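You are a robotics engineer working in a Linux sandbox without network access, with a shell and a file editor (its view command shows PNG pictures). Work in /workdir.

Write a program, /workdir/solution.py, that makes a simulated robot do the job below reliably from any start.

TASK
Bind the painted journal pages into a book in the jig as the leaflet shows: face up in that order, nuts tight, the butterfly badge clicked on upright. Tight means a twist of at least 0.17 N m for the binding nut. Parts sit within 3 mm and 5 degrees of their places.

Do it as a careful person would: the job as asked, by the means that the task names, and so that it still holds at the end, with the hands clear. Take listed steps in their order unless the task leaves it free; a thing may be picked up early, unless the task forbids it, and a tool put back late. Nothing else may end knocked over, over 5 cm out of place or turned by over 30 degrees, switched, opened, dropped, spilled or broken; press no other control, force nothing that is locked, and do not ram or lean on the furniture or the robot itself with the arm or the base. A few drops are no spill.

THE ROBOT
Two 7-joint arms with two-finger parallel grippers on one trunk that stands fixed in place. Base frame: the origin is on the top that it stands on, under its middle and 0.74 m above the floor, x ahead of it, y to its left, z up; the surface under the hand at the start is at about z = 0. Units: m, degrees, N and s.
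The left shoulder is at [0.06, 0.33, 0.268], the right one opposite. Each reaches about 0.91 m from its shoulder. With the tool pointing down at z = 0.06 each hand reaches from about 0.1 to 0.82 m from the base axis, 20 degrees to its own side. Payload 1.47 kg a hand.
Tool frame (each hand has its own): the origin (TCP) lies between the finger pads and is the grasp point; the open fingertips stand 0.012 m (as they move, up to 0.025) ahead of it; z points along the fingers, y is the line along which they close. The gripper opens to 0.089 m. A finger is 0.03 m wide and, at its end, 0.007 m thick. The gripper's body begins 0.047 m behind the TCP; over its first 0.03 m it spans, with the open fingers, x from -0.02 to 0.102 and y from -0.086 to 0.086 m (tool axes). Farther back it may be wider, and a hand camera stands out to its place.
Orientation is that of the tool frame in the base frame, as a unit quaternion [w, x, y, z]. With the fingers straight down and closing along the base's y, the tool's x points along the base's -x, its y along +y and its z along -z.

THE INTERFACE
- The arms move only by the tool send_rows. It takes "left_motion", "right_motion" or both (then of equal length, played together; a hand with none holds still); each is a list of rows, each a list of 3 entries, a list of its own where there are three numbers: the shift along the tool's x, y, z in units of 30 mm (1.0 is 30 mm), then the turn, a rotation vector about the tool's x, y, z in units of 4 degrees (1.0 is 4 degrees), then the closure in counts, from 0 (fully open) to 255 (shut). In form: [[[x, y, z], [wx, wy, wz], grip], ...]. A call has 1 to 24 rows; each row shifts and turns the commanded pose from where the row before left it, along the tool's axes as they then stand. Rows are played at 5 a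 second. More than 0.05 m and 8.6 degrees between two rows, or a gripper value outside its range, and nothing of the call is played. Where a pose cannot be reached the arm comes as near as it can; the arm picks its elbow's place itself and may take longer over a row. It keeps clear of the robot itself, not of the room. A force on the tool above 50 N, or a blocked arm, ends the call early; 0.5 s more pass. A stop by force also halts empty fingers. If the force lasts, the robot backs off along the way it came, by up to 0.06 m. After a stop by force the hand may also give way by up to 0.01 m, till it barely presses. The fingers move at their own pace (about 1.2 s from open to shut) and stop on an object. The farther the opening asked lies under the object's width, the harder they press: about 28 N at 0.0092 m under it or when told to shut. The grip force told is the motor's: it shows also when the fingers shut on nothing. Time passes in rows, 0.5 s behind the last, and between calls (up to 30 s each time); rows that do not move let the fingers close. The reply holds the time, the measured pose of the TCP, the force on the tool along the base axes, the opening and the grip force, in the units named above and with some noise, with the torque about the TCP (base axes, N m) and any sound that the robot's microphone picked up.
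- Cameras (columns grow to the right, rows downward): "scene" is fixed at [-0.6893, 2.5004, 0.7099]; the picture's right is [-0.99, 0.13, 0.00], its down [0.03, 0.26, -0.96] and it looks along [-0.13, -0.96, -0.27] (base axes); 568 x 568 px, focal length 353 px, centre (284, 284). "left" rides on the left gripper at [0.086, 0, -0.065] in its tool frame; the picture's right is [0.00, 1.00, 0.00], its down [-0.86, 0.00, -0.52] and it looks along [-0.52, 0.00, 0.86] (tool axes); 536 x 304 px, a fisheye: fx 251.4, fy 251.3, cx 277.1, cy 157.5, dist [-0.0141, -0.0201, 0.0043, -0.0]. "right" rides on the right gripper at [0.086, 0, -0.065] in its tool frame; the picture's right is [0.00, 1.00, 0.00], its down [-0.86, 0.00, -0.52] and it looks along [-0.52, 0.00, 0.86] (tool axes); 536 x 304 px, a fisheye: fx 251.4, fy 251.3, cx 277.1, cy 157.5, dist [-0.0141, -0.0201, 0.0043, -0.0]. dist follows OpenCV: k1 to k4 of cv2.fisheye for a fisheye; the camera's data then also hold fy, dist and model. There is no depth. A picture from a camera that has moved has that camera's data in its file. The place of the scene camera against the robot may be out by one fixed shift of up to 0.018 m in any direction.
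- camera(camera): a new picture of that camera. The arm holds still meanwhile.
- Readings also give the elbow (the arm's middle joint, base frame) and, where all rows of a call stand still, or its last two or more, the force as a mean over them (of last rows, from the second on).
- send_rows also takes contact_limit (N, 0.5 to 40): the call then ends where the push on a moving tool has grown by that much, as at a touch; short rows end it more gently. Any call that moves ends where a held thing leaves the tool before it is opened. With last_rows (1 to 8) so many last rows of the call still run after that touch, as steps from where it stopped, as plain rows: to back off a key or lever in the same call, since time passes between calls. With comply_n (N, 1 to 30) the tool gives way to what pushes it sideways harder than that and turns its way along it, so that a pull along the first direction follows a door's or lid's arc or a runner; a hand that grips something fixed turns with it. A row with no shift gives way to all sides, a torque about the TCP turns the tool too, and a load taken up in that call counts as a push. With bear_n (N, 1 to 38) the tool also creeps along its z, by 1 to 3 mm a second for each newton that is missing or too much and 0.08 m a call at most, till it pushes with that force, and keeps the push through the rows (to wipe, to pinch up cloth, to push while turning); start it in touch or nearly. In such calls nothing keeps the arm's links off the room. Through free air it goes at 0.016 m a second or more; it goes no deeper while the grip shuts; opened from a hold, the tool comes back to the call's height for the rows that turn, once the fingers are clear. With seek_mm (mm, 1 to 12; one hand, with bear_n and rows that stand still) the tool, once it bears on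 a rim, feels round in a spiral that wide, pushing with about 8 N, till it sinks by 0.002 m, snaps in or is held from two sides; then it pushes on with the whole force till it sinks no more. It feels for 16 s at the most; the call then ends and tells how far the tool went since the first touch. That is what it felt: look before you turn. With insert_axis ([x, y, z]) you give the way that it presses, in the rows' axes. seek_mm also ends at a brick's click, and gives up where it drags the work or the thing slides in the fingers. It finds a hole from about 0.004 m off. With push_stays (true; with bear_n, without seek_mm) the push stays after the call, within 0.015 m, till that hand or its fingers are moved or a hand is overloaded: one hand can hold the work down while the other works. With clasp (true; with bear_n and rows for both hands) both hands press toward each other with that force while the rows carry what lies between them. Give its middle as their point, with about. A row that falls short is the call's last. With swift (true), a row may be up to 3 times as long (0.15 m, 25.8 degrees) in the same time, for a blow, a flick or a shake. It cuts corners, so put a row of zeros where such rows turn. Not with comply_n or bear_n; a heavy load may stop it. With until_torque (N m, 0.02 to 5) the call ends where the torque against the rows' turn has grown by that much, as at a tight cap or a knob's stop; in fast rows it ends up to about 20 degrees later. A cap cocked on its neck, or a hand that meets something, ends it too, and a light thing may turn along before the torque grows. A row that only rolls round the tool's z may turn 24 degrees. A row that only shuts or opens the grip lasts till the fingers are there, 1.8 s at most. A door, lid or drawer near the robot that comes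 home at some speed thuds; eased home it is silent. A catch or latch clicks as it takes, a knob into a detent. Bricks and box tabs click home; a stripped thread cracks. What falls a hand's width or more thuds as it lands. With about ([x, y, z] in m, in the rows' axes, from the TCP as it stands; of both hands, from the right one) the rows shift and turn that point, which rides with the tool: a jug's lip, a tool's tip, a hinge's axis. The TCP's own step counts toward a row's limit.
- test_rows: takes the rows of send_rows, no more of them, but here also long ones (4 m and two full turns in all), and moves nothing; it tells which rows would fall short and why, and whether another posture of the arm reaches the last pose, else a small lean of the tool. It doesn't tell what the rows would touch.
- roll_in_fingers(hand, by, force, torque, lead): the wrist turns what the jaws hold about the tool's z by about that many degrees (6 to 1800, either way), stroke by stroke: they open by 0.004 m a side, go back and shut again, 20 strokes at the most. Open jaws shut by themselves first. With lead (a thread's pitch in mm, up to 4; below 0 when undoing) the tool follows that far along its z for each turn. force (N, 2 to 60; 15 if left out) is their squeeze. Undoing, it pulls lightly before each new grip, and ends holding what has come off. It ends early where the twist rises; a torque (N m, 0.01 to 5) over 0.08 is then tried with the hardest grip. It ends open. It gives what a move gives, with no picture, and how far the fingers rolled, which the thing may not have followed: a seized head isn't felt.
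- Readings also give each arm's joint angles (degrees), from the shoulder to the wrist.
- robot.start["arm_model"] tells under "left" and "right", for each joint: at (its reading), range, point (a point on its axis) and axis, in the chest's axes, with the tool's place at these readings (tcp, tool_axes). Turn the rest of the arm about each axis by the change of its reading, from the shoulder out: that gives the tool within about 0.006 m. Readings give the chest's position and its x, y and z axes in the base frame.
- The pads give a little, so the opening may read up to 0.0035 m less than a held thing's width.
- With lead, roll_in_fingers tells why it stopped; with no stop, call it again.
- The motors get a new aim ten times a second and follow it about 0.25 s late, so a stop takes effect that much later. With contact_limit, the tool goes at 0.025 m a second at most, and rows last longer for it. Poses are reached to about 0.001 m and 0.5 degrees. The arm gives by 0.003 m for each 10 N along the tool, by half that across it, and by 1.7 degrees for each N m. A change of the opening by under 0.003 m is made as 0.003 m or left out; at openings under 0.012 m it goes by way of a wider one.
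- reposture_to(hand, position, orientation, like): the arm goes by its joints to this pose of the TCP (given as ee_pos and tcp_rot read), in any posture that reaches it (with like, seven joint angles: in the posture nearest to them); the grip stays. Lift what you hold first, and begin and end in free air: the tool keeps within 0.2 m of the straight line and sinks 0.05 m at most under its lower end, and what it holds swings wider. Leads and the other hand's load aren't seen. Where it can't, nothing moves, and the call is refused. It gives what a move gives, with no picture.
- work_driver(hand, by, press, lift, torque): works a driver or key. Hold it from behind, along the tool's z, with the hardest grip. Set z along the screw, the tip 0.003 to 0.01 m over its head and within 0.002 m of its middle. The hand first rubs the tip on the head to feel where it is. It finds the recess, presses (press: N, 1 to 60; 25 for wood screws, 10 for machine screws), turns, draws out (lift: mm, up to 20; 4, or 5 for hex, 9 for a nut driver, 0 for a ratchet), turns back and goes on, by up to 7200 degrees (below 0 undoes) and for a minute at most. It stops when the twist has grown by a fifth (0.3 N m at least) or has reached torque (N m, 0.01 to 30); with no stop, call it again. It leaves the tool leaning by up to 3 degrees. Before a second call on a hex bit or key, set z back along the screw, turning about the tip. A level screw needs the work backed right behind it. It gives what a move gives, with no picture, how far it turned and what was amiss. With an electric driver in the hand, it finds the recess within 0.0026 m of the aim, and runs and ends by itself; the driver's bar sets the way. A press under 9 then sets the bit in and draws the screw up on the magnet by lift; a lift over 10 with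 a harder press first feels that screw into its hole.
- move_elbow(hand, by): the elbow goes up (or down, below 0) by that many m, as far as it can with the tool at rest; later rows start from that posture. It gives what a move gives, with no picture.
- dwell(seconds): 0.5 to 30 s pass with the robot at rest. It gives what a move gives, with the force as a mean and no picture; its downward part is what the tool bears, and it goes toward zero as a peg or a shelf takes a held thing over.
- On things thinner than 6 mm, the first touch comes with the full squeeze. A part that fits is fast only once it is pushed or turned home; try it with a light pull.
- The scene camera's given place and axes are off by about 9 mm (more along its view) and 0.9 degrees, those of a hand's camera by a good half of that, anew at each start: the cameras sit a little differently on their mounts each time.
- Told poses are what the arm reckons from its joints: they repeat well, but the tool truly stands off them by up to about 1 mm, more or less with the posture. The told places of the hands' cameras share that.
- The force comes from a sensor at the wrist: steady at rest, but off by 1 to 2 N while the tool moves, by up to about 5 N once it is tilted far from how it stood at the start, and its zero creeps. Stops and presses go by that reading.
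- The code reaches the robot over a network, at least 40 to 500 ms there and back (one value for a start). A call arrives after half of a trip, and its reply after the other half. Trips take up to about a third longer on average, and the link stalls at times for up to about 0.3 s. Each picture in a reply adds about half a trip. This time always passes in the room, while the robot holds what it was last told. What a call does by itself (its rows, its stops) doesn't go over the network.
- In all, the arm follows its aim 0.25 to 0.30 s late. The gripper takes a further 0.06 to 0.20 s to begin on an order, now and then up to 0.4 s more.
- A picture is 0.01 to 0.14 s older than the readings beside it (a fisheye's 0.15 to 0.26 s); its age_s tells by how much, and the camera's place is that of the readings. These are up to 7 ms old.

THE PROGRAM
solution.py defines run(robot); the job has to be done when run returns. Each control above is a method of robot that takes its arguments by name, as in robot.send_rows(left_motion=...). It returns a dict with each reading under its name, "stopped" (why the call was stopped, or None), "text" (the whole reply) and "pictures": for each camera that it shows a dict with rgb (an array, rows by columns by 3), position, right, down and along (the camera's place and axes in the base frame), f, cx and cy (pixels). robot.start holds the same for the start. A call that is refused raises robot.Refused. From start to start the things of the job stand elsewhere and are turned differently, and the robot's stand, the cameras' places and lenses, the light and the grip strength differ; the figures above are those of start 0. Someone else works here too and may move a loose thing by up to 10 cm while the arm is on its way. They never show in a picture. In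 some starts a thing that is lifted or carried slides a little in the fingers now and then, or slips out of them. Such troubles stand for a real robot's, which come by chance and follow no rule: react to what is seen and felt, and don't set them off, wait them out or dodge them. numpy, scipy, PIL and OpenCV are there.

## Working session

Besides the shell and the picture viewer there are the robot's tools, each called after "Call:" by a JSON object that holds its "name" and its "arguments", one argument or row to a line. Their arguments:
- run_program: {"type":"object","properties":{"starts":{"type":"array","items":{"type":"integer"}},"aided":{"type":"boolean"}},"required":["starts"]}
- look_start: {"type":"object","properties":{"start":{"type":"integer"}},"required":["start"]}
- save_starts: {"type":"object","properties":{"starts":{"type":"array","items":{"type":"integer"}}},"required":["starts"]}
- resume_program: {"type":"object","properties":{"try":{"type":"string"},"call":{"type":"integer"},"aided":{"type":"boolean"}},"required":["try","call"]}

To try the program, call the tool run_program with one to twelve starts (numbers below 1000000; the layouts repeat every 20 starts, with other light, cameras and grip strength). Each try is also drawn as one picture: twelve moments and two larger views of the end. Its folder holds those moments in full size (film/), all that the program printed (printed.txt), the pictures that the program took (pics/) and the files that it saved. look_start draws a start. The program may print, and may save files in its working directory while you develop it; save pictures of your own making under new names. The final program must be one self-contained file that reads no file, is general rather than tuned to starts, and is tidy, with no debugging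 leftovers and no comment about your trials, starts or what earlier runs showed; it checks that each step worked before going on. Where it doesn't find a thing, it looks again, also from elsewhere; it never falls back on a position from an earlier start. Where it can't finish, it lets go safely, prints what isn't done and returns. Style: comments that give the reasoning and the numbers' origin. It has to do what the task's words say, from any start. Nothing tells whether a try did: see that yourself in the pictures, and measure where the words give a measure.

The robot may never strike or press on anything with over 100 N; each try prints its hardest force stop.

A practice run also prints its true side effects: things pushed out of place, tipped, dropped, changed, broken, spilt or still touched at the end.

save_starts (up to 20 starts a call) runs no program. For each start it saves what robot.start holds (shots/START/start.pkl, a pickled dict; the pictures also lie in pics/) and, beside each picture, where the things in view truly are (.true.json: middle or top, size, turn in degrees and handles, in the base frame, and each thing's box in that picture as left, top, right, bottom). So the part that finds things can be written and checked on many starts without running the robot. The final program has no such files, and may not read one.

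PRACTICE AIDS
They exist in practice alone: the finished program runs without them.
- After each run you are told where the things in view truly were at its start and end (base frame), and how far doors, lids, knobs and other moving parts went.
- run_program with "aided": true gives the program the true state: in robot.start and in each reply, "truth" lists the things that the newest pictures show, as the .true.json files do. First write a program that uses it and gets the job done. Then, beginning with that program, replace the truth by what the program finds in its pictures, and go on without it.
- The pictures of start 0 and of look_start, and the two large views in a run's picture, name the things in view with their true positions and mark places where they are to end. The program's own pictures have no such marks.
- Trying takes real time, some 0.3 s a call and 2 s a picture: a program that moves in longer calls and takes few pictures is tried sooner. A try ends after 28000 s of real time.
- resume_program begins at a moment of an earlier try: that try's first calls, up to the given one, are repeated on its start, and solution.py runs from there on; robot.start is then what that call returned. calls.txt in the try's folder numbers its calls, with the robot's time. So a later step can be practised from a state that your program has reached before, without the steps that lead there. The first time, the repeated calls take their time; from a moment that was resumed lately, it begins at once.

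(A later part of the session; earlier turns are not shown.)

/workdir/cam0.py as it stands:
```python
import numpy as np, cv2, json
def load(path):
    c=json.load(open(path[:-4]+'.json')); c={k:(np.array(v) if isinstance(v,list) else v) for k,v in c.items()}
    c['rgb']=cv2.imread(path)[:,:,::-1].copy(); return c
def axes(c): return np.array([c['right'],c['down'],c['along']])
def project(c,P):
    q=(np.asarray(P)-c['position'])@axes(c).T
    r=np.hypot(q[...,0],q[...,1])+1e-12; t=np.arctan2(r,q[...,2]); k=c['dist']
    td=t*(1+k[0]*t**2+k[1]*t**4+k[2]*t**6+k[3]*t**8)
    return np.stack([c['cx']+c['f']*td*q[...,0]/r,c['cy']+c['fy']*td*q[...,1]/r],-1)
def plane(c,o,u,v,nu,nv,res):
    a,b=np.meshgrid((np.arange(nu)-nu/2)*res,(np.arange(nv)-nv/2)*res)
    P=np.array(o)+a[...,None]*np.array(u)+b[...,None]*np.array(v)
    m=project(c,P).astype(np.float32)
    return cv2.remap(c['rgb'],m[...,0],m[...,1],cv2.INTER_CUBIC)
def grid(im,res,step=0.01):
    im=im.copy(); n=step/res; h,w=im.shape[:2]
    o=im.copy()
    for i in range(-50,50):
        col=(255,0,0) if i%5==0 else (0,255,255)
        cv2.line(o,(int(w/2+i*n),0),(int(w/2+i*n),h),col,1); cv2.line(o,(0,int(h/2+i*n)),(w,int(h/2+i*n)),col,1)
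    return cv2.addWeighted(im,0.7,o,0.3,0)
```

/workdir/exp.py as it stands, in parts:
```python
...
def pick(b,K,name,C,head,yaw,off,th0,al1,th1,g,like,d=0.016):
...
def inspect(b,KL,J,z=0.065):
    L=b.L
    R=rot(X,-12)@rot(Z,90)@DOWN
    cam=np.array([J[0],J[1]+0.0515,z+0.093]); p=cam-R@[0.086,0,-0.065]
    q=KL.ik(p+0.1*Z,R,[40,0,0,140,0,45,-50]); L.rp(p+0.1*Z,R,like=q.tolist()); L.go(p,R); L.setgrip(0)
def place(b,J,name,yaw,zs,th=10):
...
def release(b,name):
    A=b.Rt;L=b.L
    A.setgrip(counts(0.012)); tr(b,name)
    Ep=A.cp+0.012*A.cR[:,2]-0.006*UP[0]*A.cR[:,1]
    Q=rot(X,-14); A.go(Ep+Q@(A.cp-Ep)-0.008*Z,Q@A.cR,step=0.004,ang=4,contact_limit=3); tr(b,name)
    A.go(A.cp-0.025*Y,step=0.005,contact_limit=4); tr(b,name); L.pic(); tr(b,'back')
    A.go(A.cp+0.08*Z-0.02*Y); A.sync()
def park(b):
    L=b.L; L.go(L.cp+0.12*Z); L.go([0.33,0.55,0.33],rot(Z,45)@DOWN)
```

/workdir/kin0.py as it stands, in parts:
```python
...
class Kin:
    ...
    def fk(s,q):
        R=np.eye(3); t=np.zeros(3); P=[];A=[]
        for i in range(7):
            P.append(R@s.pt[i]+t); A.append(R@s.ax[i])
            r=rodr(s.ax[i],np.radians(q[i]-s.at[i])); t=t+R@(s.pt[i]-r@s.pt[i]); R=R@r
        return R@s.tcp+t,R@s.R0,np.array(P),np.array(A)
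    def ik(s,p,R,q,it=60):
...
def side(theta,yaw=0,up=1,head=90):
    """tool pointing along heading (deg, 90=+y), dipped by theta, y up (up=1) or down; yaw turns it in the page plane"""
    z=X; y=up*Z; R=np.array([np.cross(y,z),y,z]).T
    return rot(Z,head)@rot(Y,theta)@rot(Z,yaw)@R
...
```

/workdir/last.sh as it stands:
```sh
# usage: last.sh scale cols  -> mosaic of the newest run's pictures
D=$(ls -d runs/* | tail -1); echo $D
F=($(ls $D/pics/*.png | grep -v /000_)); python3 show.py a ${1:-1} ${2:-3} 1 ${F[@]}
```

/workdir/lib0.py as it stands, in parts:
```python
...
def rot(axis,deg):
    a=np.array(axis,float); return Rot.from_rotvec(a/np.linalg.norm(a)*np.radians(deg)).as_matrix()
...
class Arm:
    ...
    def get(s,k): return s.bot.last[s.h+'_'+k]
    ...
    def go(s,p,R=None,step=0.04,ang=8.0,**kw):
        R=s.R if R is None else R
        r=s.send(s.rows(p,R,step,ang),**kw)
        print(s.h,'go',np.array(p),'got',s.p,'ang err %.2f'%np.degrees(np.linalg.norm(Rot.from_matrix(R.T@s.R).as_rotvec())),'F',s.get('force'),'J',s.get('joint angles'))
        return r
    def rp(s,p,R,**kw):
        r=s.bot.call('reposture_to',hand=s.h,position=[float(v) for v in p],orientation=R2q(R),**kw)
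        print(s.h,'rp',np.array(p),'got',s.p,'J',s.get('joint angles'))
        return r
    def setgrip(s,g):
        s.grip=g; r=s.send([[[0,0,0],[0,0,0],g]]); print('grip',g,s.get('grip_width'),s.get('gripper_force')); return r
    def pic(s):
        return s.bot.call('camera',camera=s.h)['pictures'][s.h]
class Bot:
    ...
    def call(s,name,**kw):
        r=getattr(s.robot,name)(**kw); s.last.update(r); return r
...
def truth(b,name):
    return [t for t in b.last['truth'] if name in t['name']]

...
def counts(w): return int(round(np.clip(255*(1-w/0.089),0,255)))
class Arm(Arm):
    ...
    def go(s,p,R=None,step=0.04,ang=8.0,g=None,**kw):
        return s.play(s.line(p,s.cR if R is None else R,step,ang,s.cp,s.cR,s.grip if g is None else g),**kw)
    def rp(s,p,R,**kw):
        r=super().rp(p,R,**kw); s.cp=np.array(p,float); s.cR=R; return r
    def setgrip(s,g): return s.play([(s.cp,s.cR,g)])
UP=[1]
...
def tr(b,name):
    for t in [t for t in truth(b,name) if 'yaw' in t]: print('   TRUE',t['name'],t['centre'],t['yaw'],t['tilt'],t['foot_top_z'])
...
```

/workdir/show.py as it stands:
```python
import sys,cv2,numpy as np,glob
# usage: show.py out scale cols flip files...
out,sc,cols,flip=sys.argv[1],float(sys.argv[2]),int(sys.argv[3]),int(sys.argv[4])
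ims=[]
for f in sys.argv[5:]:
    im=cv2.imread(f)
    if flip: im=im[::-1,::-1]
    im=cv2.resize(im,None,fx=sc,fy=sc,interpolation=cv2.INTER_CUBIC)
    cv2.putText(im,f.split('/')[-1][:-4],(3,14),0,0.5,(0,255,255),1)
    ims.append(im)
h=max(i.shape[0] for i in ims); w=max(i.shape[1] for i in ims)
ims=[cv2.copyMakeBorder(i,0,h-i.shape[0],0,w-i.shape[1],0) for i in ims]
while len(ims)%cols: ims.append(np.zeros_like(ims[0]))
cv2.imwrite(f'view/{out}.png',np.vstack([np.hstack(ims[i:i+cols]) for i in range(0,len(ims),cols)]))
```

```bash
cd /workdir; head -30 runs/012_start0/printed.txt | cut -c1-400; head -5 runs/012_start0/calls.txt; sed -n 175,185p runs/012_start0/calls.txt; bash last.sh 0.8 3
```

```text
['arm_model', 'chest axes', 'chest position', 'left_ee_pos', 'left_elbow', 'left_force', 'left_grip_width', 'left_gripper_force', 'left_joint angles', 'left_tcp_rot', 'left_torque', 'pictures', 'right_ee_pos', 'right_elbow', 'right_force', 'right_grip_width', 'right_gripper_force', 'right_joint angles', 'right_tcp_rot', 'right_torque', 'stopped', 'text', 'time', 'truth']
   >> ["right hand out of reach, approached as far as the arm can: row 1 (row 1: the arm would meet the robot's body; short by 0.009 m and 0.0 degrees)"]
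   resync [-0.0001 -0.0009  0.0563]
   TRUE spine strip [0.266, -0.24, 0.022] -90.0 0 [0.019, 0.024]
0.0
   TRUE spine strip [0.266, -0.24, 0.022] -90.0 0 [0.019, 0.024]
   >> ["right hand out of reach, approached as far as the arm can: row 4 (row 4: the arm would meet the robot's body; short by 0.014 m and 0.0 degrees)"]
   resync [-0.0076 -0.0875  0.0002]
   TRUE spine strip [0.266, -0.24, 0.022] -90.0 0 [0.019, 0.024]
   >> ["right hand out of reach, approached as far as the arm can: row 1 (row 1: the arm would meet the robot's body; short by 0.009 m and 0.0 degrees)"]
   resync [-0.02   -0.2215 -0.044 ]
   TRUE spine strip [0.266, -0.24, 0.022] -90.0 0 [0.019, 0.024]
   TRUE spine strip [0.266, -0.24, 0.022] -90.0 0 [0.019, 0.024]
[ 0.2785 -0.106   0.1056] [0.0, 0.0, -0.1]
   TRUE spine strip [0.266, -0.24, 0.022] -90.0 0 [0.019, 0.024]
[ 0.2787 -0.1056  0.1001] [0.4, 0.0, 0.0]
   TRUE spine strip [0.266, -0.24, 0.022] -90.0 0 [0.019, 0.024]
[ 0.2788 -0.105   0.0953] [0.4, 0.3, -0.1]
   TRUE spine strip [0.266, -0.24, 0.022] -90.0 0 [0.019, 0.024]
[ 0.2782 -0.1054  0.0904] [0.4, 0.1, -0.1]
   TRUE spine strip [0.266, -0.24, 0.022] -90.0 0 [0.019, 0.024]
   >> ["right hand out of reach, approached as far as the arm can: row 1 (row 1: the arm would meet the robot's body; short by 0.037 m and 0.0 degrees)"]
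   resync [ 0.006  -0.2935  0.0197]
   TRUE binding nut [0.219, 0.174, 0.015] -76.0 0 [0.009, 0.02]
   TRUE binding nut [0.273, 0.188, 0.015] -111.0 0 [0.009, 0.02]
   >> ["right hand out of reach, approached as far as the arm can: row 1 (row 1: the arm would meet the robot's body; short by 0.038 m and 0.0 degrees)"]
   resync [ 0.006  -0.2935  0.0697]
   >> ["right hand out of reach, approached as far as the arm can: row 1 (row 1: the arm would meet the robot's body; short by 0.01 m and 0.0 degrees)"]
   resync [ 0.0045 -0.2201  0.0857]
Traceback (most recent call last):
1 2.4 s reposture_to
2 3.6 s send_rows
3 4.4 s send_rows
4 4.5 s camera
5 7.5 s reposture_to
175 206.9 s send_rows
176 208.5 s send_rows
177 208.6 s camera
178 209.8 s send_rows
179 215.0 s reposture_to
180 215.1 s camera
181 215.2 s camera
182 216.6 s send_rows
183 216.8 s camera
184 217.6 s send_rows
185 219.2 s send_rows
runs/012_start0
```

View /workdir/view/a.png

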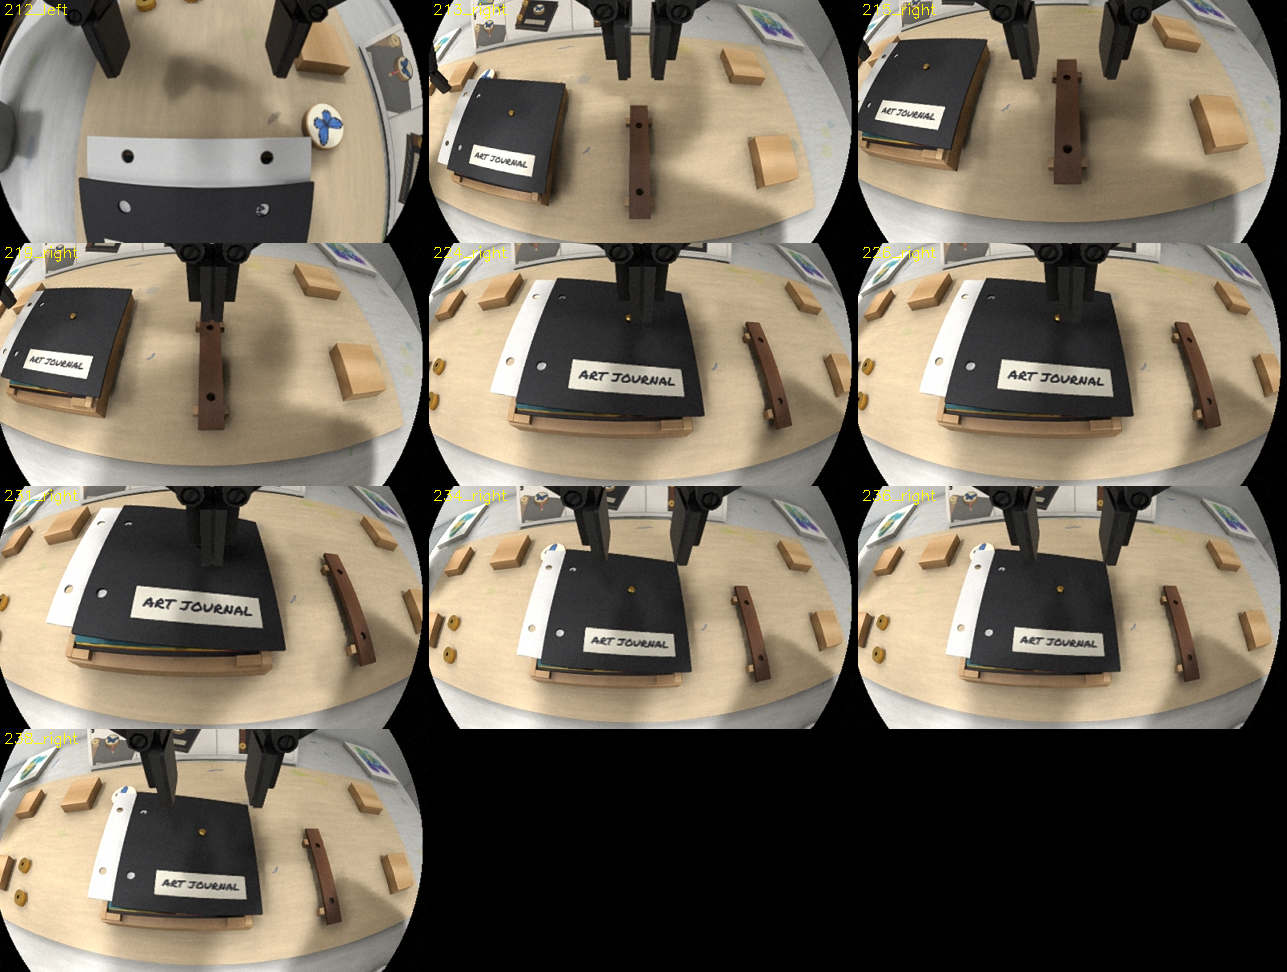

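```bash
cd /workdir; cat > k3.py <<'EOF'
from kin0 import *
st=pickle.load(open('shots/0/start.pkl','rb')); K=Kin(st,'right')
DOWN=np.diag([-1.,1,-1])
q=np.array([-24.9,-56.9,45.2,162.6,39.2,69.9,168.3])
for p in [[.266,-.24,.10],[.27,-.2,.11],[.275,-.15,.11],[.2785,-.106,.1056],[.286,-.02,.11]]:
    q=K.ik(np.array(p),DOWN,q); t,R,P,A=K.fk(q); print(p,q.round(0),'P',P[2],P[3],P[4],P[5],P[6])
print(K.rng); print(K.fk([0]*7))
EOF
python3 k3.py; python3 - <<'EOF'
import json,pickle,numpy as np,cv2
ims=[]
for s in (6,9,10,12):
    im=cv2.imread(f'/workdir/shots/{s}/pics/000_scene.png'); c=json.load(open(f'/workdir/shots/{s}/pics/000_scene.json'))
    q=(np.array([0,0,0.25])-c['position'])@np.array([c['right'],c['down'],c['along']]).T
    u,v=int(c['cx']+c['f']*q[0]/q[2]),int(c['cy']+c['f']*q[1]/q[2]); print(s,c['position'],c['f'],im.shape,u,v)
    ims.append(cv2.resize(im,(640,int(640*im.shape[0]/im.shape[1])))[:480])
h=min(i.shape[0] for i in ims); ims=[i[:h] for i in ims]
cv2.imwrite('/workdir/view/a.png',np.vstack([np.hstack(ims[:2]),np.hstack(ims[2:])]))
EOF
```

```text
[0.266, -0.24, 0.1] [-19. -57.  51. 171.  47.  63. 169.] P [-0.173 -0.249  0.426] [-0.143 -0.217  0.454] [ 0.191 -0.225  0.347] [ 0.191 -0.225  0.347] [ 0.266 -0.24   0.25 ]
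[0.27, -0.2, 0.11] [-18. -56.  55. 166.  49.  65. 175.] P [-0.171 -0.255  0.432] [-0.141 -0.219  0.457] [ 0.194 -0.193  0.357] [ 0.194 -0.193  0.357] [ 0.27 -0.2   0.26]
[0.275, -0.15, 0.11] [-26. -62.  66. 159.  58.  72. 175.] P [-0.173 -0.219  0.407] [-0.143 -0.18   0.425] [ 0.199 -0.143  0.357] [ 0.199 -0.143  0.357] [ 0.275 -0.15   0.26 ]
6 [-0.0839, -0.0223, 0.7625] 237.9 (568, 568, 3) 261 370
9 [-0.0905, -0.0116, 0.7558] 220.5 (568, 568, 3) 272 336
10 [-0.0858, -0.0181, 0.7602] 282.3 (568, 568, 3) 262 374
12 [-0.0859, -0.0027, 0.7584] 281.5 (568, 568, 3) 280 363Traceback (most recent call last):
  File "/workdir/k3.py", line 6, in <module>
    q=K.ik(np.array(p),DOWN,q); t,R,P,A=K.fk(q); print(p,q.round(0),'P',P[2],P[3],P[4],P[5],P[6])
                                        ~~~~^^^
  File "/workdir/kin0.py", line 19, in fk
    r=rodr(s.ax[i],np.radians(q[i]-s.at[i])); t=t+R@(s.pt[i]-r@s.pt[i]); R=R@r
                              ~^^^
TypeError: 'NoneType' object is not subscriptable
```

View /workdir/view/a.png

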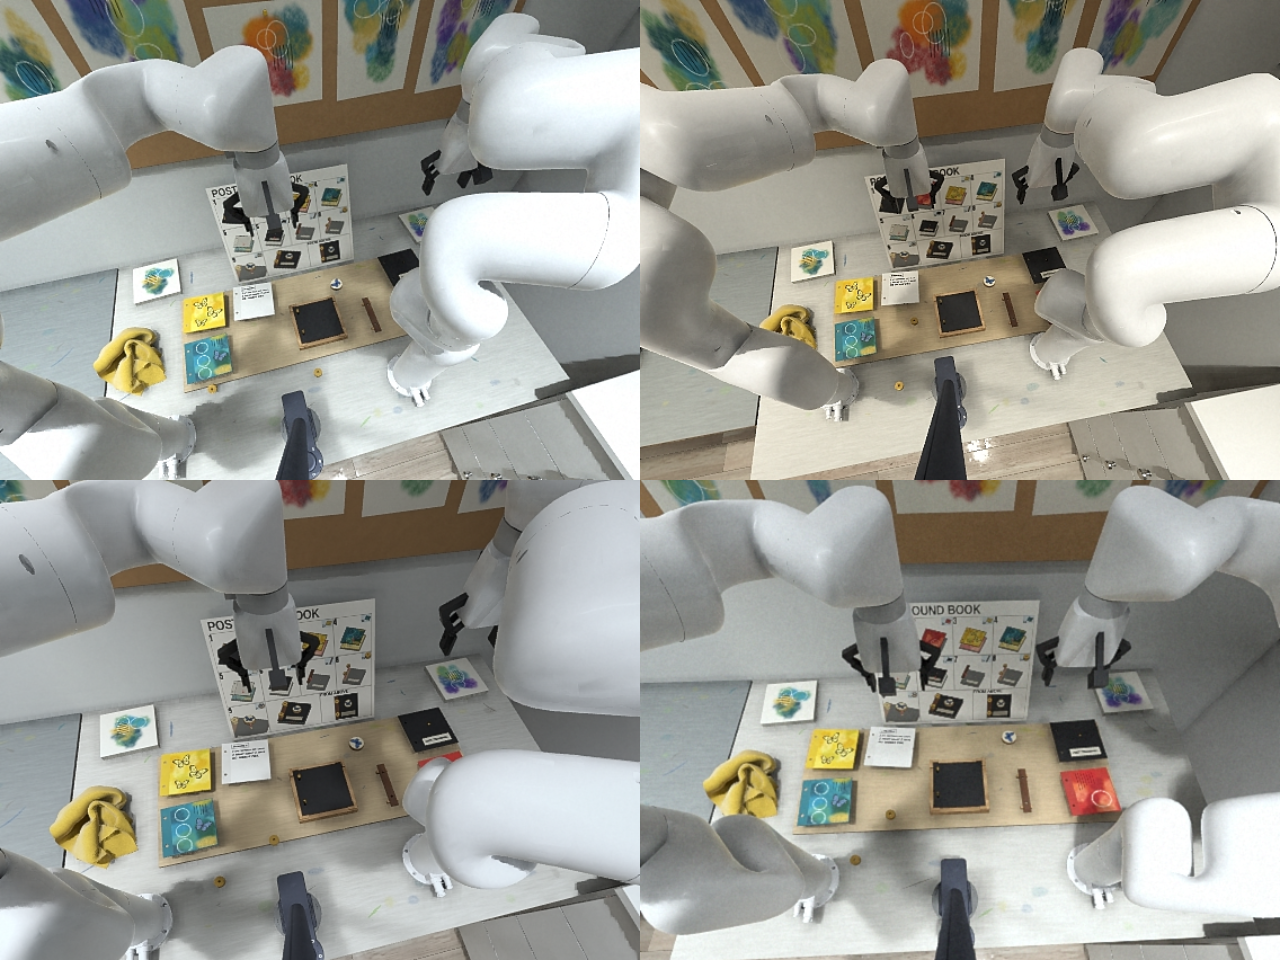

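```bash
cd /workdir; cat > tab2.py <<'EOF'
import json,pickle,numpy as np
for s in range(20):
    T={}
    for c in ['scene','left','right']:
        for t in json.load(open(f'shots/{s}/pics/000_{c}.true.json'))['things']:
            T[(t['name'],tuple(t['centre']))]=t
    J=[t for t in T.values() if t['name']=='back cover']
    if not J: J=[dict(centre=[t['centre'][0]-0.045,t['centre'][1]]) for t in T.values() if t['name']=='binding board']
    J=np.array(J[0]['centre'][:2]); o='%2d J%s'%(s,J.round(3))
    for t in T.values():
        if 'nut' in t['name'] or 'badge' in t['name']:
            c=np.array(t['centre']); o+=' | %s (%.3f,%.3f,%.3f) rel(%.3f,%.3f) t%d'%(t['name'][-3:],*c,*(c[:2]-J),t['tilt'])
    print(o)
EOF
python3 tab2.py; python3 - <<'EOF'
import sys; sys.path.insert(0,'/workdir')
from kin0 import *
st=pickle.load(open('/workdir/shots/0/start.pkl','rb')); K=Kin(st,'right'); print(K.rng.T); t,R,P,A=K.fk([0]*7); print(t,R); print(np.c_[P,A])
K=Kin(st,'left'); t,R,P,A=K.fk([0]*7); print(t,R); print(np.c_[P,A])
EOF
```

```text
 0 J[ 0.286 -0.07 ] | nut (0.219,0.174,0.015) rel(-0.067,0.244) t0 | nut (0.273,0.188,0.015) rel(-0.013,0.258) t0 | dge (0.395,0.022,0.015) rel(0.109,0.092) t0
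 1 J[0.286 0.08 ] | nut (0.053,0.114,0.006) rel(-0.233,0.034) t0 | nut (0.166,0.392,0.010) rel(-0.120,0.312) t27 | dge (0.437,-0.029,0.015) rel(0.151,-0.109) t0
 2 J[ 0.286 -0.02 ] | nut (0.161,0.113,0.006) rel(-0.125,0.133) t0 | nut (0.277,-0.138,0.015) rel(-0.009,-0.118) t0 | dge (0.412,-0.127,0.015) rel(0.126,-0.107) t0
 3 J[0.286 0.08 ] | nut (0.181,0.238,0.015) rel(-0.105,0.158) t0 | nut (0.163,0.426,0.006) rel(-0.123,0.346) t0 | dge (0.426,0.031,0.015) rel(0.140,-0.049) t0
 4 J[ 0.286 -0.02 ] | nut (0.269,0.133,0.015) rel(-0.017,0.153) t0 | nut (0.170,0.291,0.011) rel(-0.116,0.311) t37 | dge (0.396,-0.051,0.015) rel(0.110,-0.031) t0
 5 J[ 0.236 -0.02 ] | nut (0.140,0.131,0.015) rel(-0.096,0.151) t0 | nut (0.235,0.074,0.015) rel(-0.001,0.094) t0 | dge (0.384,-0.070,0.015) rel(0.148,-0.050) t0
 6 J[ 0.286 -0.12 ] | nut (0.134,-0.080,0.006) rel(-0.152,0.040) t0 | nut (0.166,0.216,0.010) rel(-0.120,0.336) t26 | dge (0.409,-0.218,0.015) rel(0.123,-0.098) t0
 7 J[ 0.236 -0.12 ] | nut (0.230,0.121,0.015) rel(-0.006,0.241) t0 | nut (0.231,0.080,0.015) rel(-0.005,0.200) t0 | dge (0.378,-0.094,0.015) rel(0.142,0.026) t0
 8 J[ 0.286 -0.02 ] | nut (0.117,0.008,0.006) rel(-0.169,0.028) t0 | nut (0.169,0.286,0.011) rel(-0.117,0.306) t33 | dge (0.391,0.004,0.015) rel(0.105,0.024) t0
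 9 J[ 0.236 -0.07 ] | nut (0.036,0.146,0.006) rel(-0.200,0.216) t0 | nut (0.234,0.078,0.015) rel(-0.002,0.148) t0 | dge (0.336,-0.197,0.015) rel(0.100,-0.127) t0
10 J[ 0.286 -0.12 ] | nut (0.181,0.023,0.015) rel(-0.105,0.143) t0 | nut (0.113,0.161,0.006) rel(-0.173,0.281) t0 | dge (0.412,-0.248,0.015) rel(0.126,-0.128) t0
11 J[ 0.286 -0.07 ] | nut (0.193,-0.038,0.015) rel(-0.093,0.032) t0 | nut (0.192,-0.127,0.015) rel(-0.094,-0.057) t0 | dge (0.421,-0.054,0.015) rel(0.135,0.016) t0
12 J[ 0.286 -0.02 ] | nut (0.215,0.154,0.015) rel(-0.071,0.174) t0 | nut (0.105,0.234,0.006) rel(-0.181,0.254) t0 | dge (0.436,-0.169,0.015) rel(0.150,-0.149) t0
13 J[ 0.286 -0.07 ] | nut (0.212,0.149,0.015) rel(-0.074,0.219) t0 | nut (0.282,0.156,0.015) rel(-0.004,0.226) t0 | dge (0.440,-0.017,0.015) rel(0.154,0.053) t0
14 J[ 0.236 -0.07 ] | nut (0.128,0.015,0.015) rel(-0.108,0.085) t0 | nut (0.155,0.185,0.015) rel(-0.081,0.255) t0 | dge (0.337,-0.178,0.015) rel(0.101,-0.108) t0
15 J[0.286 0.08 ] | nut (0.204,0.301,0.015) rel(-0.082,0.221) t0 | nut (0.132,-0.017,0.006) rel(-0.154,-0.097) t0 | dge (0.399,0.148,0.015) rel(0.113,0.068) t0
16 J[ 0.286 -0.02 ] | nut (0.183,-0.043,0.015) rel(-0.103,-0.023) t0 | nut (0.165,0.352,0.010) rel(-0.121,0.372) t25 | dge (0.430,-0.015,0.015) rel(0.144,0.005) t0
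17 J[0.286 0.03 ] | nut (0.184,0.098,0.015) rel(-0.102,0.068) t0 | nut (0.289,0.181,0.015) rel(0.003,0.151) t0 | dge (0.413,0.011,0.015) rel(0.127,-0.019) t0
18 J[ 0.236 -0.07 ] | nut (0.118,-0.010,0.011) rel(-0.118,0.060) t30 | nut (0.176,-0.167,0.015) rel(-0.060,-0.097) t0 | dge (0.407,-0.212,0.015) rel(0.171,-0.142) t0
19 J[ 0.286 -0.02 ] | nut (0.107,0.020,0.006) rel(-0.179,0.040) t0 | nut (0.167,0.354,0.011) rel(-0.119,0.374) t29 | dge (0.462,0.031,0.015) rel(0.176,0.051) t0
[[-175. -116. -175.   -3. -175.  -95. -175.]
 [ 175.  118.  175.  181.  175.  178.  175.]]
[-0.041 -0.33   1.15 ] [[-1. -0. -0.]
 [ 0. -1. -0.]
 [-0. -0.  1.]]
[[ 0.06  -0.33   0.268  0.     0.     1.   ]
 [ 0.06  -0.33   0.268 -0.     1.     0.   ]
 [ 0.06  -0.33   0.561 -0.    -0.     1.   ]
 [ 0.113 -0.33   0.561 -0.     1.     0.   ]
 [ 0.035 -0.33   0.903 -0.    -0.     1.   ]
 [ 0.035 -0.33   0.903 -0.     1.     0.   ]
 [-0.041 -0.33   1.    -0.    -0.     1.   ]]
[-0.041  0.33   1.15 ] [[-1.  0. -0.]
 [-0. -1. -0.]
 [-0. -0.  1.]]
[[ 0.06   0.33   0.268  0.     0.    -1.   ]
 [ 0.06   0.33   0.268  0.     1.     0.   ]
 [ 0.06   0.33   0.561  0.    -0.    -1.   ]
 [ 0.112  0.33   0.561 -0.     1.     0.   ]
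 [ 0.035  0.33   0.904  0.     0.    -1.   ]
 [ 0.035  0.33   0.904 -0.     1.     0.   ]
 [-0.041  0.33   1.001  0.     0.    -1.   ]]
```

```bash
cd /workdir; cat >> exp.py <<'EOF'
def txt(r): print('   TXT',[l for l in r['text'].split('\n') if not l.startswith(('left_','right_','time','chest','left joints','right joints'))], 'stopped',r['stopped'], r.get('time'))
def sheets(b,K,KL,J):
    L=b.L; A=b.Rt
    for name,C,head,yaw,off,th0,al,th1,g,like,up,d in [('red',[0.253,-0.405],94,15,0.02,35,16,22,0.024,[0,15,-30,150,60,80,90],1,0.016),('yellow',[0.409,0.265],87,0,-0.01,51,18,28,0.028,[85,45,-35,105,100,40,-10],-1,0.013),
        ('teal',[0.253,0.265],92,0,0.049,47,16,24,0.028,[70,30,-15,125,130,40,-40],-1,0.014),
        ('white',[0.409,0.11],85,0,0.035,47,17,26,0.028,[70,30,-35,120,100,60,140],1,0.014),
        ('front',[0.409,-0.405],93,0,0.02,35,16,22,0.025,[0,25,-30,120,50,90,-80],-1,0.016)]:
        UP[0]=up
        if name=='yellow': A.go(A.cp+0.1*Z)
        if name in('yellow','teal','white'): park(b)
        elif name=='front': L.go(L.cp+0.05*Z)
        if name!='red':
            p=np.array([0.36,-0.1,0.2]); R=side(50,0,up,90)
            A.rp(p,R,like=K.ik(p,R,[50,20,-35,130,70,70,120 if up>0 else -60]).tolist())
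        pick(b,K,name,C,head,yaw,off,th0,al,th1,g,like,d)
        A.go([0.37,A.cp[1],0.13],side(10,yaw,up,90)); A.go([0.36,-0.2,0.13])
        inspect(b,KL,J); L.pic()
        place(b,J,name,yaw,0)
        release(b,name)
EOF
cat runs/009_start0/solution.py; cat runs/008_start0/solution.py | head -30
```

```text
import sys; sys.path.insert(0,'/workdir')
from exp import *
def run(robot):
    b=Bot(robot); L=b.L; A=b.Rt
    K=Kin(robot.start,'right'); KL=Kin(robot.start,'left'); J=[0.286,-0.07]
    inspect(b,KL,J); L.pic()
    pick(b,K,'red',[0.253,-0.405],94,15,0.02,35,16,22,0.024,[0,15,-30,150,60,80,90])
    place(b,J,'red',15,0.032)
    A.setgrip(counts(0.012)); tr(b,'red'); A.pic(); L.pic()
    Ep=A.cp+0.012*A.cR[:,2]-0.006*A.cR[:,1]
    Q=rot(X,-14); A.go(Ep+Q@(A.cp-Ep)-0.008*Z,Q@A.cR,step=0.004,ang=4,contact_limit=3); tr(b,'red'); A.pic()
    A.go(A.cp-0.025*Y,step=0.005,contact_limit=4); tr(b,'red'); A.pic(); L.pic(); tr(b,'back')
import sys; sys.path.insert(0,'/workdir')
from lib0 import *
def run(robot):
    b=Bot(robot); L=b.L; A=b.Rt
    K=Kin(robot.start,'right')
    L.go([0.35,0.45,0.35],DOWN)
    first=True
    for name,th0,th1,g,n,dw in [('red',45,45,0.03,4,1),('front',45,27,0.03,3,0)]:
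        t=truth(b,name)
        C=[0.253,-0.405] if name=='red' else [0.409,-0.405]; head=94 if name=='red' else 93; yaw=0; off=0
        C=np.array(C+[0.029]); u=rot(Z,head)@X; v=rot(Z,head-90)@X; d=0.016
        h=0.0655 if name=='front' else 0.0625
        E=C-h*u+off*v; piv=E+(h+0.029)*u; r=h+0.029
        p,R,gc=pinch(E-0.002*Z,head,th0,yaw,g,d,0.0)
        if first:
            q=K.ik(p-0.05*R[:,2]+0.08*Z,R,[0,15,-30,150,60,80,90])
            A.rp(p-0.05*R[:,2]+0.08*Z,R,like=q.tolist()); first=False
        else:
            A.go([0.4,p[1]-0.03,0.16],R)
            A.go(p-0.04*R[:,2]+0.06*Z,R)
        A.go(p-0.04*R[:,2],R,g=gc)
        A.go(p,R,step=0.005,contact_limit=4); A.pic(); tr(b,name)
        P=[]
        for s in np.linspace(0,1,n+1)[1:]:
            al=np.radians(14*s); Es=piv-r*(u*np.cos(al)-Z*np.sin(al))
            P.append(pinch(Es,head,th0-(th0-th1)*s,yaw,g,d,0))
        if dw:
            for k in range(3):
                A.play(P[k:k+1]); tr(b,name)
                for i in range(2): b.call('dwell',seconds=3); tr(b,name)
```

```bash
cd /workdir; cat > solution.py <<'EOF'
import sys; sys.path.insert(0,'/workdir')
from exp import *
import exp, lib0
def run(robot):
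    b=Bot(robot); L=b.L; A=b.Rt
    K=Kin(robot.start,'right'); KL=Kin(robot.start,'left'); J=np.array([0.286,-0.07])
    sheets(b,K,KL,J)
    print('SHEETS DONE')
    FAR=rot(Z,180)@DOWN
    A.go(A.cp+0.05*Z); p=np.array([0.3,-0.55,0.25]); A.rp(p,FAR,like=K.ik(p,FAR,[-40,0,0,120,0,60,-40]).tolist())
    L.go(L.cp+0.08*Z)
    p=np.array([0.266,-0.24,0.12]); L.rp(p,FAR,like=KL.ik(p,FAR,[60,30,10,90,0,60,20]).tolist()); L.setgrip(counts(0.04)); L.pic()
    L.go([0.266,-0.24,0.0195+0.0245],FAR,step=0.01,contact_limit=4); L.pic()
    L.setgrip(255); tr(b,'strip'); print(L.get('grip_width'))
    L.go([0.266,-0.24,0.11]); tr(b,'strip'); L.pic()
    L.go([0.286,-0.0185,0.11]); tr(b,'strip');  L.pic()
    t=T(b,'strip'); c=np.array(t['centre'])
    L.go(L.cp+[0.286,-0.0185,0.066]-c,step=0.01); L.setgrip(255); tr(b,'strip'); L.pic()
    for i in range(4):
        L.go(L.cp-0.005*Z,step=0.002,contact_limit=3); tr(b,'strip'); print(L.p,L.get('force'))
    L.pic()
    L.setgrip(counts(0.04)); tr(b,'strip')
    L.go(L.cp+0.06*Z); L.pic()
    L.go([0.25,0.1,0.2],rot(Y,50)@FAR); L.setgrip(0); L.pic()
    L.go([0.25,0.0,0.3],rot(Y,70)@FAR); L.setgrip(0); L.pic()
    L.go([0.3,0.55,0.3],FAR)
    p=np.array([0.273,0.188,0.13]); A.rp(p,FAR,like=K.ik(p,FAR,[60,30,10,90,0,60,20]).tolist()); A.setgrip(counts(0.045)); A.pic()
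    print('STRIP DONE')
EOF
```

```text
(no output)
```

Call:
{"name": "run_program", "arguments": {
  "starts": [0],
  "aided": true
}}

```text
start 0: the program ran to its end; ended at 251 s after 211 calls; force stops 0; side effects: none; picture: runs/013_start0/film.png
truly, at the start (base frame, m): red painted page middle [0.253, -0.405, 0.03], turned -86.0 degrees; yellow butterfly page middle [0.409, 0.265, 0.03], turned -93.0 degrees; teal painted page middle [0.253, 0.265, 0.03], turned -88.0 degrees; white intention page middle [0.409, 0.11, 0.03], turned -95.0 degrees; front cover middle [0.409, -0.405, 0.033], turned -87.0 degrees; spine strip middle [0.266, -0.24, 0.022], turned -90.0 degrees; binding nut middle [0.219, 0.174, 0.015], turned -76.0 degrees; binding nut middle [0.273, 0.188, 0.015], turned -111.0 degrees; butterfly badge middle [0.395, 0.022, 0.015], turned -145.0 degrees; small blue canvas middle [0.591, -0.58, 0.009], turned -86.0 degrees; back cover middle [0.286, -0.07, 0.044], turned -90.0 degrees; binding board middle [0.331, -0.07, 0.018], turned -90.0 degrees; binding leaflet middle [0.598, -0.07, 0.133], turned -90.0 degrees
truly, at the end (base frame, m): red painted page middle [0.286, -0.071, 0.033], turned -90.0 degrees; yellow butterfly page middle [0.285, -0.07, 0.036], turned -90.0 degrees; teal painted page middle [0.286, -0.07, 0.038], turned -90.0 degrees; white intention page middle [0.286, -0.07, 0.04], turned -90.0 degrees; front cover middle [0.286, -0.071, 0.045], turned -90.0 degrees; spine strip middle [0.286, -0.018, 0.047], turned -90.0 degrees; binding nut middle [0.219, 0.174, 0.015], turned -76.0 degrees; binding nut middle [0.273, 0.188, 0.015], turned -111.0 degrees; butterfly badge middle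 [0.395, 0.022, 0.015], turned -145.0 degrees; back cover middle [0.286, -0.07, 0.044], turned -90.0 degrees; binding board middle [0.331, -0.07, 0.018], turned -90.0 degrees; yellow brush cloth middle [0.311, 0.477, 0.021], its own corners [[0.232, 0.393, 0.004], [0.315, 0.458, 0.001], [0.359, 0.563, 0.001], [0.201, 0.465, 0.001]], 23% lying open; binding leaflet middle [0.598, -0.07, 0.133], turned -90.0 degrees; small green canvas middle [0.591, 0.42, 0.009], turned -176.0 degrees
86, -0.086, 0.089] -90.0 10 [0.073, 0.104]
   TRUE front cover [0.286, -0.069, 0.075] -90.0 10 [0.059, 0.09]
   TRUE front cover [0.286, -0.07, 0.076] -90.0 10 [0.061, 0.091]
   TRUE front cover [0.286, -0.069, 0.076] -90.0 10 [0.06, 0.091]
   TRUE front cover [0.286, -0.069, 0.07] -90.0 10 [0.055, 0.086]
   TRUE front cover [0.286, -0.069, 0.066] -90.0 10 [0.051, 0.081]
   TRUE front cover [0.286, -0.069, 0.061] -90.0 10 [0.046, 0.076]
   TRUE front cover [0.286, -0.069, 0.056] -90.0 10 [0.041, 0.071]
   TRUE front cover [0.286, -0.069, 0.053] -90.0 8 [0.041, 0.066]
   >> ["stopped in row 4 (right hand): the force on the tool changed by as much as was asked; the commanded pose now lies on the row's line, as far along as the tool got"]
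   resync [ 0.0001 -0.0006  0.0045]
   TRUE front cover [0.286, -0.069, 0.053] -90.0 7 [0.041, 0.064]
   TRUE front cover [0.286, -0.07, 0.045] -90.0 0 [0.042, 0.049]
   TRUE back cover [0.286, -0.07, 0.044] -90.0 0 [0.029, 0.06]
SHEETS DONE
right rp [ 0.3  -0.55  0.25] got [ 0.3004 -0.5502  0.25  ] J [-41.3, -29.1, -1.0, 140.5, -0.6, 68.8, -42.2]
left rp [ 0.266 -0.24   0.12 ] got [ 0.2659 -0.2397  0.12  ] J [71.3, 32.1, -1.4, 91.0, 0.9, 56.9, 69.6]
   TRUE spine strip [0.266, -0.24, 0.022] -90.0 0 [0.019, 0.024]
0.0199
   TRUE spine strip [0.266, -0.241, 0.087] -90.0 0 [0.085, 0.09]
   TRUE spine strip [0.286, -0.019, 0.087] -90.0 0 [0.085, 0.09]
   TRUE spine strip [0.286, -0.018, 0.067] -90.0 0 [0.064, 0.069]
   TRUE spine strip [0.286, -0.018, 0.062] -90.0 0 [0.059, 0.064]
[ 0.2858 -0.0181  0.0837] [-0.2, -0.3, 0.0]
   >> ["stopped in row 2 (left hand): the force on the tool changed by as much as was asked; the commanded pose now lies on the row's line, as far along as the tool got"]
   resync [-0.0001 -0.0001  0.0044]
   TRUE spine strip [0.286, -0.018, 0.061] -90.0 0 [0.059, 0.064]
[ 0.2859 -0.0181  0.0834] [-0.4, -0.5, 0.4]
   TRUE spine strip [0.286, -0.018, 0.056] -90.0 0 [0.054, 0.059]
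[ 0.2863 -0.0181  0.0788] [-0.5, -0.3, 0.1]
   >> ["stopped in row 3 (left hand): the force on the tool changed by as much as was asked; the commanded pose now lies on the row's line, as far along as the tool got"]
   resync [ 0.0001 -0.0002  0.    ]
   TRUE spine strip [0.286, -0.018, 0.051] -90.0 0 [0.049, 0.054]
[ 0.286  -0.0183  0.0734] [-0.2, -0.4, 0.5]
   TRUE spine strip [0.286, -0.018, 0.047] -90.0 0 [0.045, 0.05]
right rp [0.273 0.188 0.13 ] got [0.2725 0.1879 0.1301] J [66.0, 22.8, 2.0, 103.7, -0.9, 53.4, 68.2]
STRIP DONE
```

```bash
cd /workdir; F=($(ls runs/013_start0/pics/*.png | tail -10)); python3 show.py a 0.8 3 1 ${F[@]}; tail -3 runs/013_start0/calls.txt
```

```text
209 249.4 s reposture_to
210 250.9 s send_rows
211 250.9 s camera
```

View /workdir/view/a.png

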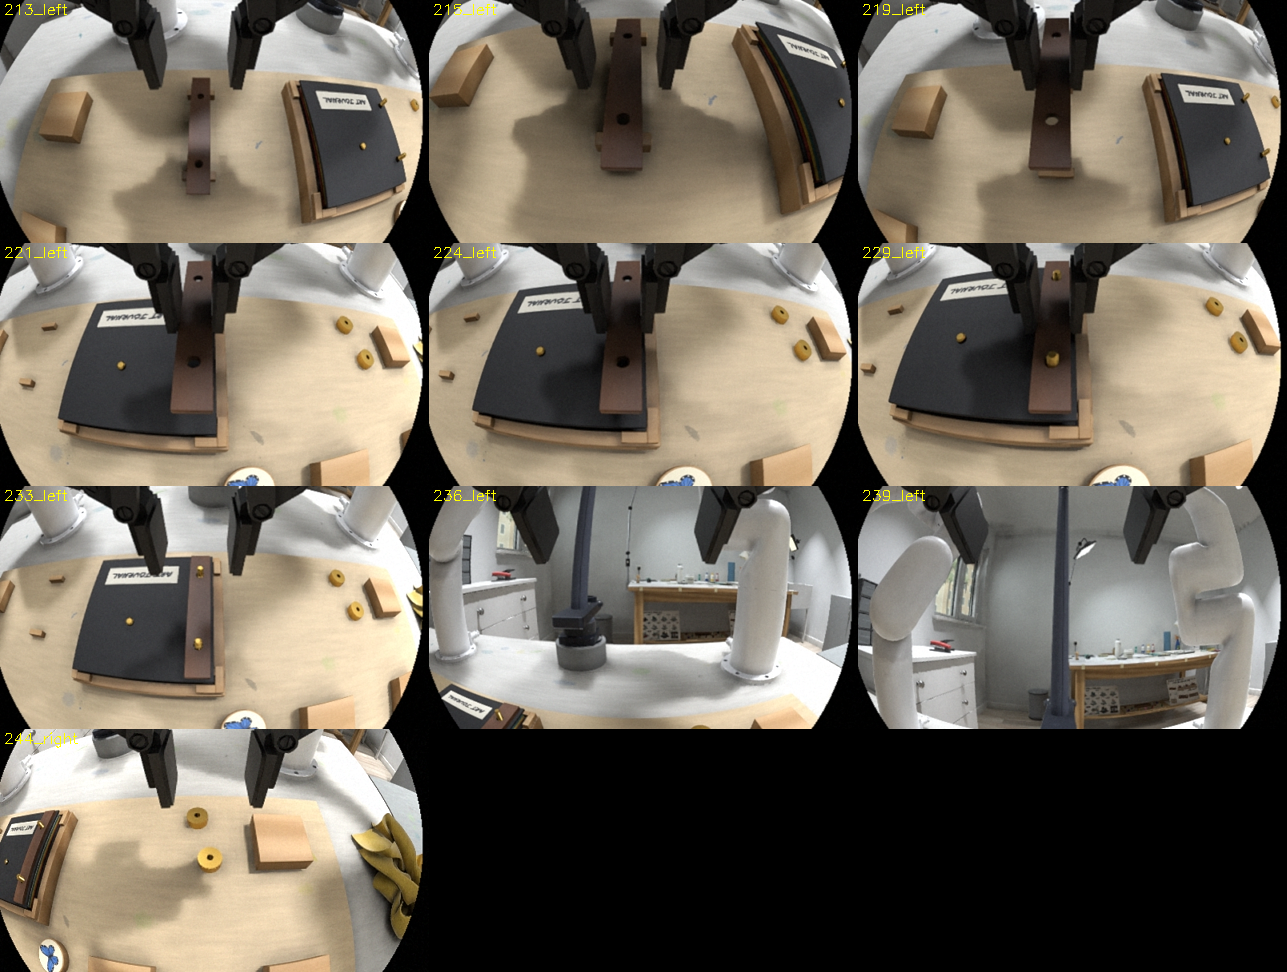

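```bash
cd /workdir
cat > solution.py <<'EOF'
import sys; sys.path.insert(0,'/workdir')
from exp import *
import exp, lib0
def run(robot):
    b=Bot(robot); L=b.L; A=b.Rt
    K=Kin(robot.start,'right'); KL=Kin(robot.start,'left'); J=np.array([0.286,-0.07])
    FAR=rot(Z,180)@DOWN
    A.grip=counts(0.045)
    A.pic(); tr(b,'strip')
    A.go([0.273,0.188,0.08],FAR); A.setgrip(A.grip); A.pic(); 
    A.go([0.273,0.188,0.0115+0.024],step=0.01,contact_limit=4); A.pic()
    A.setgrip(255); tr(b,'nut'); print(A.get('grip_width'))
    A.go([0.273,0.188,0.11]); A.pic(); tr(b,'nut')
    A.go([0.322,-0.0185,0.11]); A.setgrip(255); A.pic(); tr(b,'nut')
    N=[t for t in truth(b,'nut') if t['centre'][2]>0.05][0]
    A.go(A.cp+[0.322,-0.0185,0.069]-np.array(N['centre']),step=0.01); A.setgrip(255); A.pic(); tr(b,'nut')
    r=A.go(A.cp-0.010*Z,step=0.001,contact_limit=3); tr(b,'nut'); print(A.p,A.get('force'),A.get('joint angles')); A.pic()
    for i in range(4):
        r=b.call('roll_in_fingers',hand='right',by=360,force=15,torque=0.25,lead=1.0); txt(r); tr(b,'nut'); print(A.p,A.get('force'),A.get('torque'),A.get('joint angles'),A.get('grip_width'))
        A.pic()
EOF
```

```text
(no output)
```

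Call:
{"name": "resume_program", "arguments": {
  "try": "013_start0",
  "call": 211,
  "aided": true
}}

```text
start 0: the program ran to its end; ended at 380 s after 25 calls; force stops 0; side effects: none; picture: runs/014_start0/film.png
truly, at the start (base frame, m): red painted page middle [0.253, -0.405, 0.03], turned -86.0 degrees; yellow butterfly page middle [0.409, 0.265, 0.03], turned -93.0 degrees; teal painted page middle [0.253, 0.265, 0.03], turned -88.0 degrees; white intention page middle [0.409, 0.11, 0.03], turned -95.0 degrees; front cover middle [0.409, -0.405, 0.033], turned -87.0 degrees; spine strip middle [0.266, -0.24, 0.022], turned -90.0 degrees; binding nut middle [0.219, 0.174, 0.015], turned -76.0 degrees; binding nut middle [0.273, 0.188, 0.015], turned -111.0 degrees; butterfly badge middle [0.395, 0.022, 0.015], turned -145.0 degrees; small blue canvas middle [0.591, -0.58, 0.009], turned -86.0 degrees; back cover middle [0.286, -0.07, 0.044], turned -90.0 degrees; binding board middle [0.331, -0.07, 0.018], turned -90.0 degrees; binding leaflet middle [0.598, -0.07, 0.133], turned -90.0 degrees
truly, at the end (base frame, m): red painted page middle [0.286, -0.07, 0.033], turned -90.0 degrees; yellow butterfly page middle [0.285, -0.069, 0.036], turned -90.0 degrees; teal painted page middle [0.286, -0.069, 0.038], turned -90.0 degrees; white intention page middle [0.286, -0.069, 0.041], turned -90.0 degrees; front cover middle [0.286, -0.07, 0.045], turned -90.0 degrees; spine strip middle [0.287, -0.018, 0.047], turned -90.0 degrees; binding nut middle [0.219, 0.174, 0.015], turned -76.0 degrees; binding nut middle [0.322, -0.017, 0.058], turned -104.0 degrees; butterfly badge middle [0.395, 0.022, 0.015], turned -145.0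 degrees; back cover middle [0.286, -0.07, 0.044], turned -90.0 degrees; binding board middle [0.331, -0.07, 0.018], turned -90.0 degrees; binding leaflet middle [0.598, -0.07, 0.133], turned -90.0 degrees; yellow brush cloth middle [0.311, 0.477, 0.021], its own corners [[0.232, 0.393, 0.004], [0.315, 0.458, 0.001], [0.359, 0.563, 0.001], [0.201, 0.465, 0.001]], 23% lying open; small green canvas middle [0.591, 0.42, 0.009], turned -176.0 degrees
   TRUE spine strip [0.286, -0.018, 0.047] -90.0 0 [0.045, 0.05]
   TRUE binding nut [0.219, 0.174, 0.015] -76.0 0 [0.009, 0.02]
   TRUE binding nut [0.273, 0.187, 0.015] -111.0 0 [0.009, 0.02]
0.0238
   TRUE binding nut [0.219, 0.174, 0.015] -76.0 0 [0.009, 0.02]
   TRUE binding nut [0.273, 0.188, 0.09] -111.0 0 [0.084, 0.096]
   TRUE binding nut [0.219, 0.174, 0.015] -76.0 0 [0.009, 0.02]
   TRUE binding nut [0.322, -0.018, 0.09] -108.0 0 [0.084, 0.095]
   TRUE binding nut [0.219, 0.174, 0.015] -76.0 0 [0.009, 0.02]
   TRUE binding nut [0.322, -0.019, 0.069] -108.0 0 [0.063, 0.075]
   >> ["stopped in row 8 (right hand): the force on the tool changed by as much as was asked; the commanded pose now lies on the row's line, as far along as the tool got"]
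   resync [0.0006 0.0004 0.0053]
   TRUE binding nut [0.219, 0.174, 0.015] -76.0 0 [0.009, 0.02]
   TRUE binding nut [0.322, -0.018, 0.064] -108.0 0 [0.059, 0.07]
[ 0.3226 -0.0186  0.0843] [0.4, 0.9, -0.8] [52.6, 2.3, -2.6, 140.7, -0.2, 37.1, 50.2]
   TXT ['fingers rolled: 360.0', 'strokes: 4'] stopped None 293.8
   TRUE binding nut [0.219, 0.174, 0.015] -76.0 0 [0.009, 0.02]
   TRUE binding nut [0.322, -0.017, 0.061] -101.0 0 [0.055, 0.066]
[ 0.3222 -0.0173  0.0835] [0.3, 0.1, -0.2] [-0.02, 0.05, -0.01] [41.1, 2.7, 8.8, 140.6, -0.6, 37.0, 50.5] 0.0355
   TXT ['fingers rolled: 360.0', 'strokes: 4'] stopped None 322.0
   TRUE binding nut [0.219, 0.174, 0.015] -76.0 0 [0.009, 0.02]
   TRUE binding nut [0.322, -0.018, 0.06] -103.0 0 [0.054, 0.065]
[ 0.3223 -0.0174  0.0819] [0.4, -0.1, -0.2] [0.01, 0.04, -0.01] [34.7, 3.2, 15.3, 140.2, -1.6, 37.5, 51.6] 0.0355
   TXT ['fingers rolled: 360.0', 'strokes: 4'] stopped None 350.4
   TRUE binding nut [0.219, 0.174, 0.015] -76.0 0 [0.009, 0.02]
   TRUE binding nut [0.322, -0.018, 0.059] -104.0 0 [0.053, 0.064]
[ 0.3218 -0.0174  0.0806] [0.0, 0.0, -0.3] [-0.01, -0.02, 0.01] [31.2, 3.8, 18.9, 139.5, -2.5, 38.3, 52.5] 0.0355
   TXT ['fingers rolled: 360.0', 'strokes: 4'] stopped None 379.4
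   TRUE binding nut [0.219, 0.174, 0.015] -76.0 0 [0.009, 0.02]
   TRUE binding nut [0.322, -0.017, 0.058] -104.0 0 [0.052, 0.063]
[ 0.3217 -0.0169  0.0795] [0.4, 0.0, -0.3] [-0.01, 0.05, -0.01] [29.2, 4.1, 20.9, 139.6, -2.6, 38.0, 52.6] 0.0355
```

```bash
cd /workdir; python3 - <<'EOF'
from cam0 import *
ims=[]
for f in ['runs/013_start0/pics/233_left.png','runs/013_start0/pics/213_left.png']:
    c=load(f); im=plane(c,[0.286,-0.07,0.047],[0,-1,0],[-1,0,0],640,640,0.00025); ims.append(grid(im,0.00025)[:,:,::-1])
cv2.imwrite('view/a.png',np.hstack(ims))
EOF
```

```text
(no output)
```

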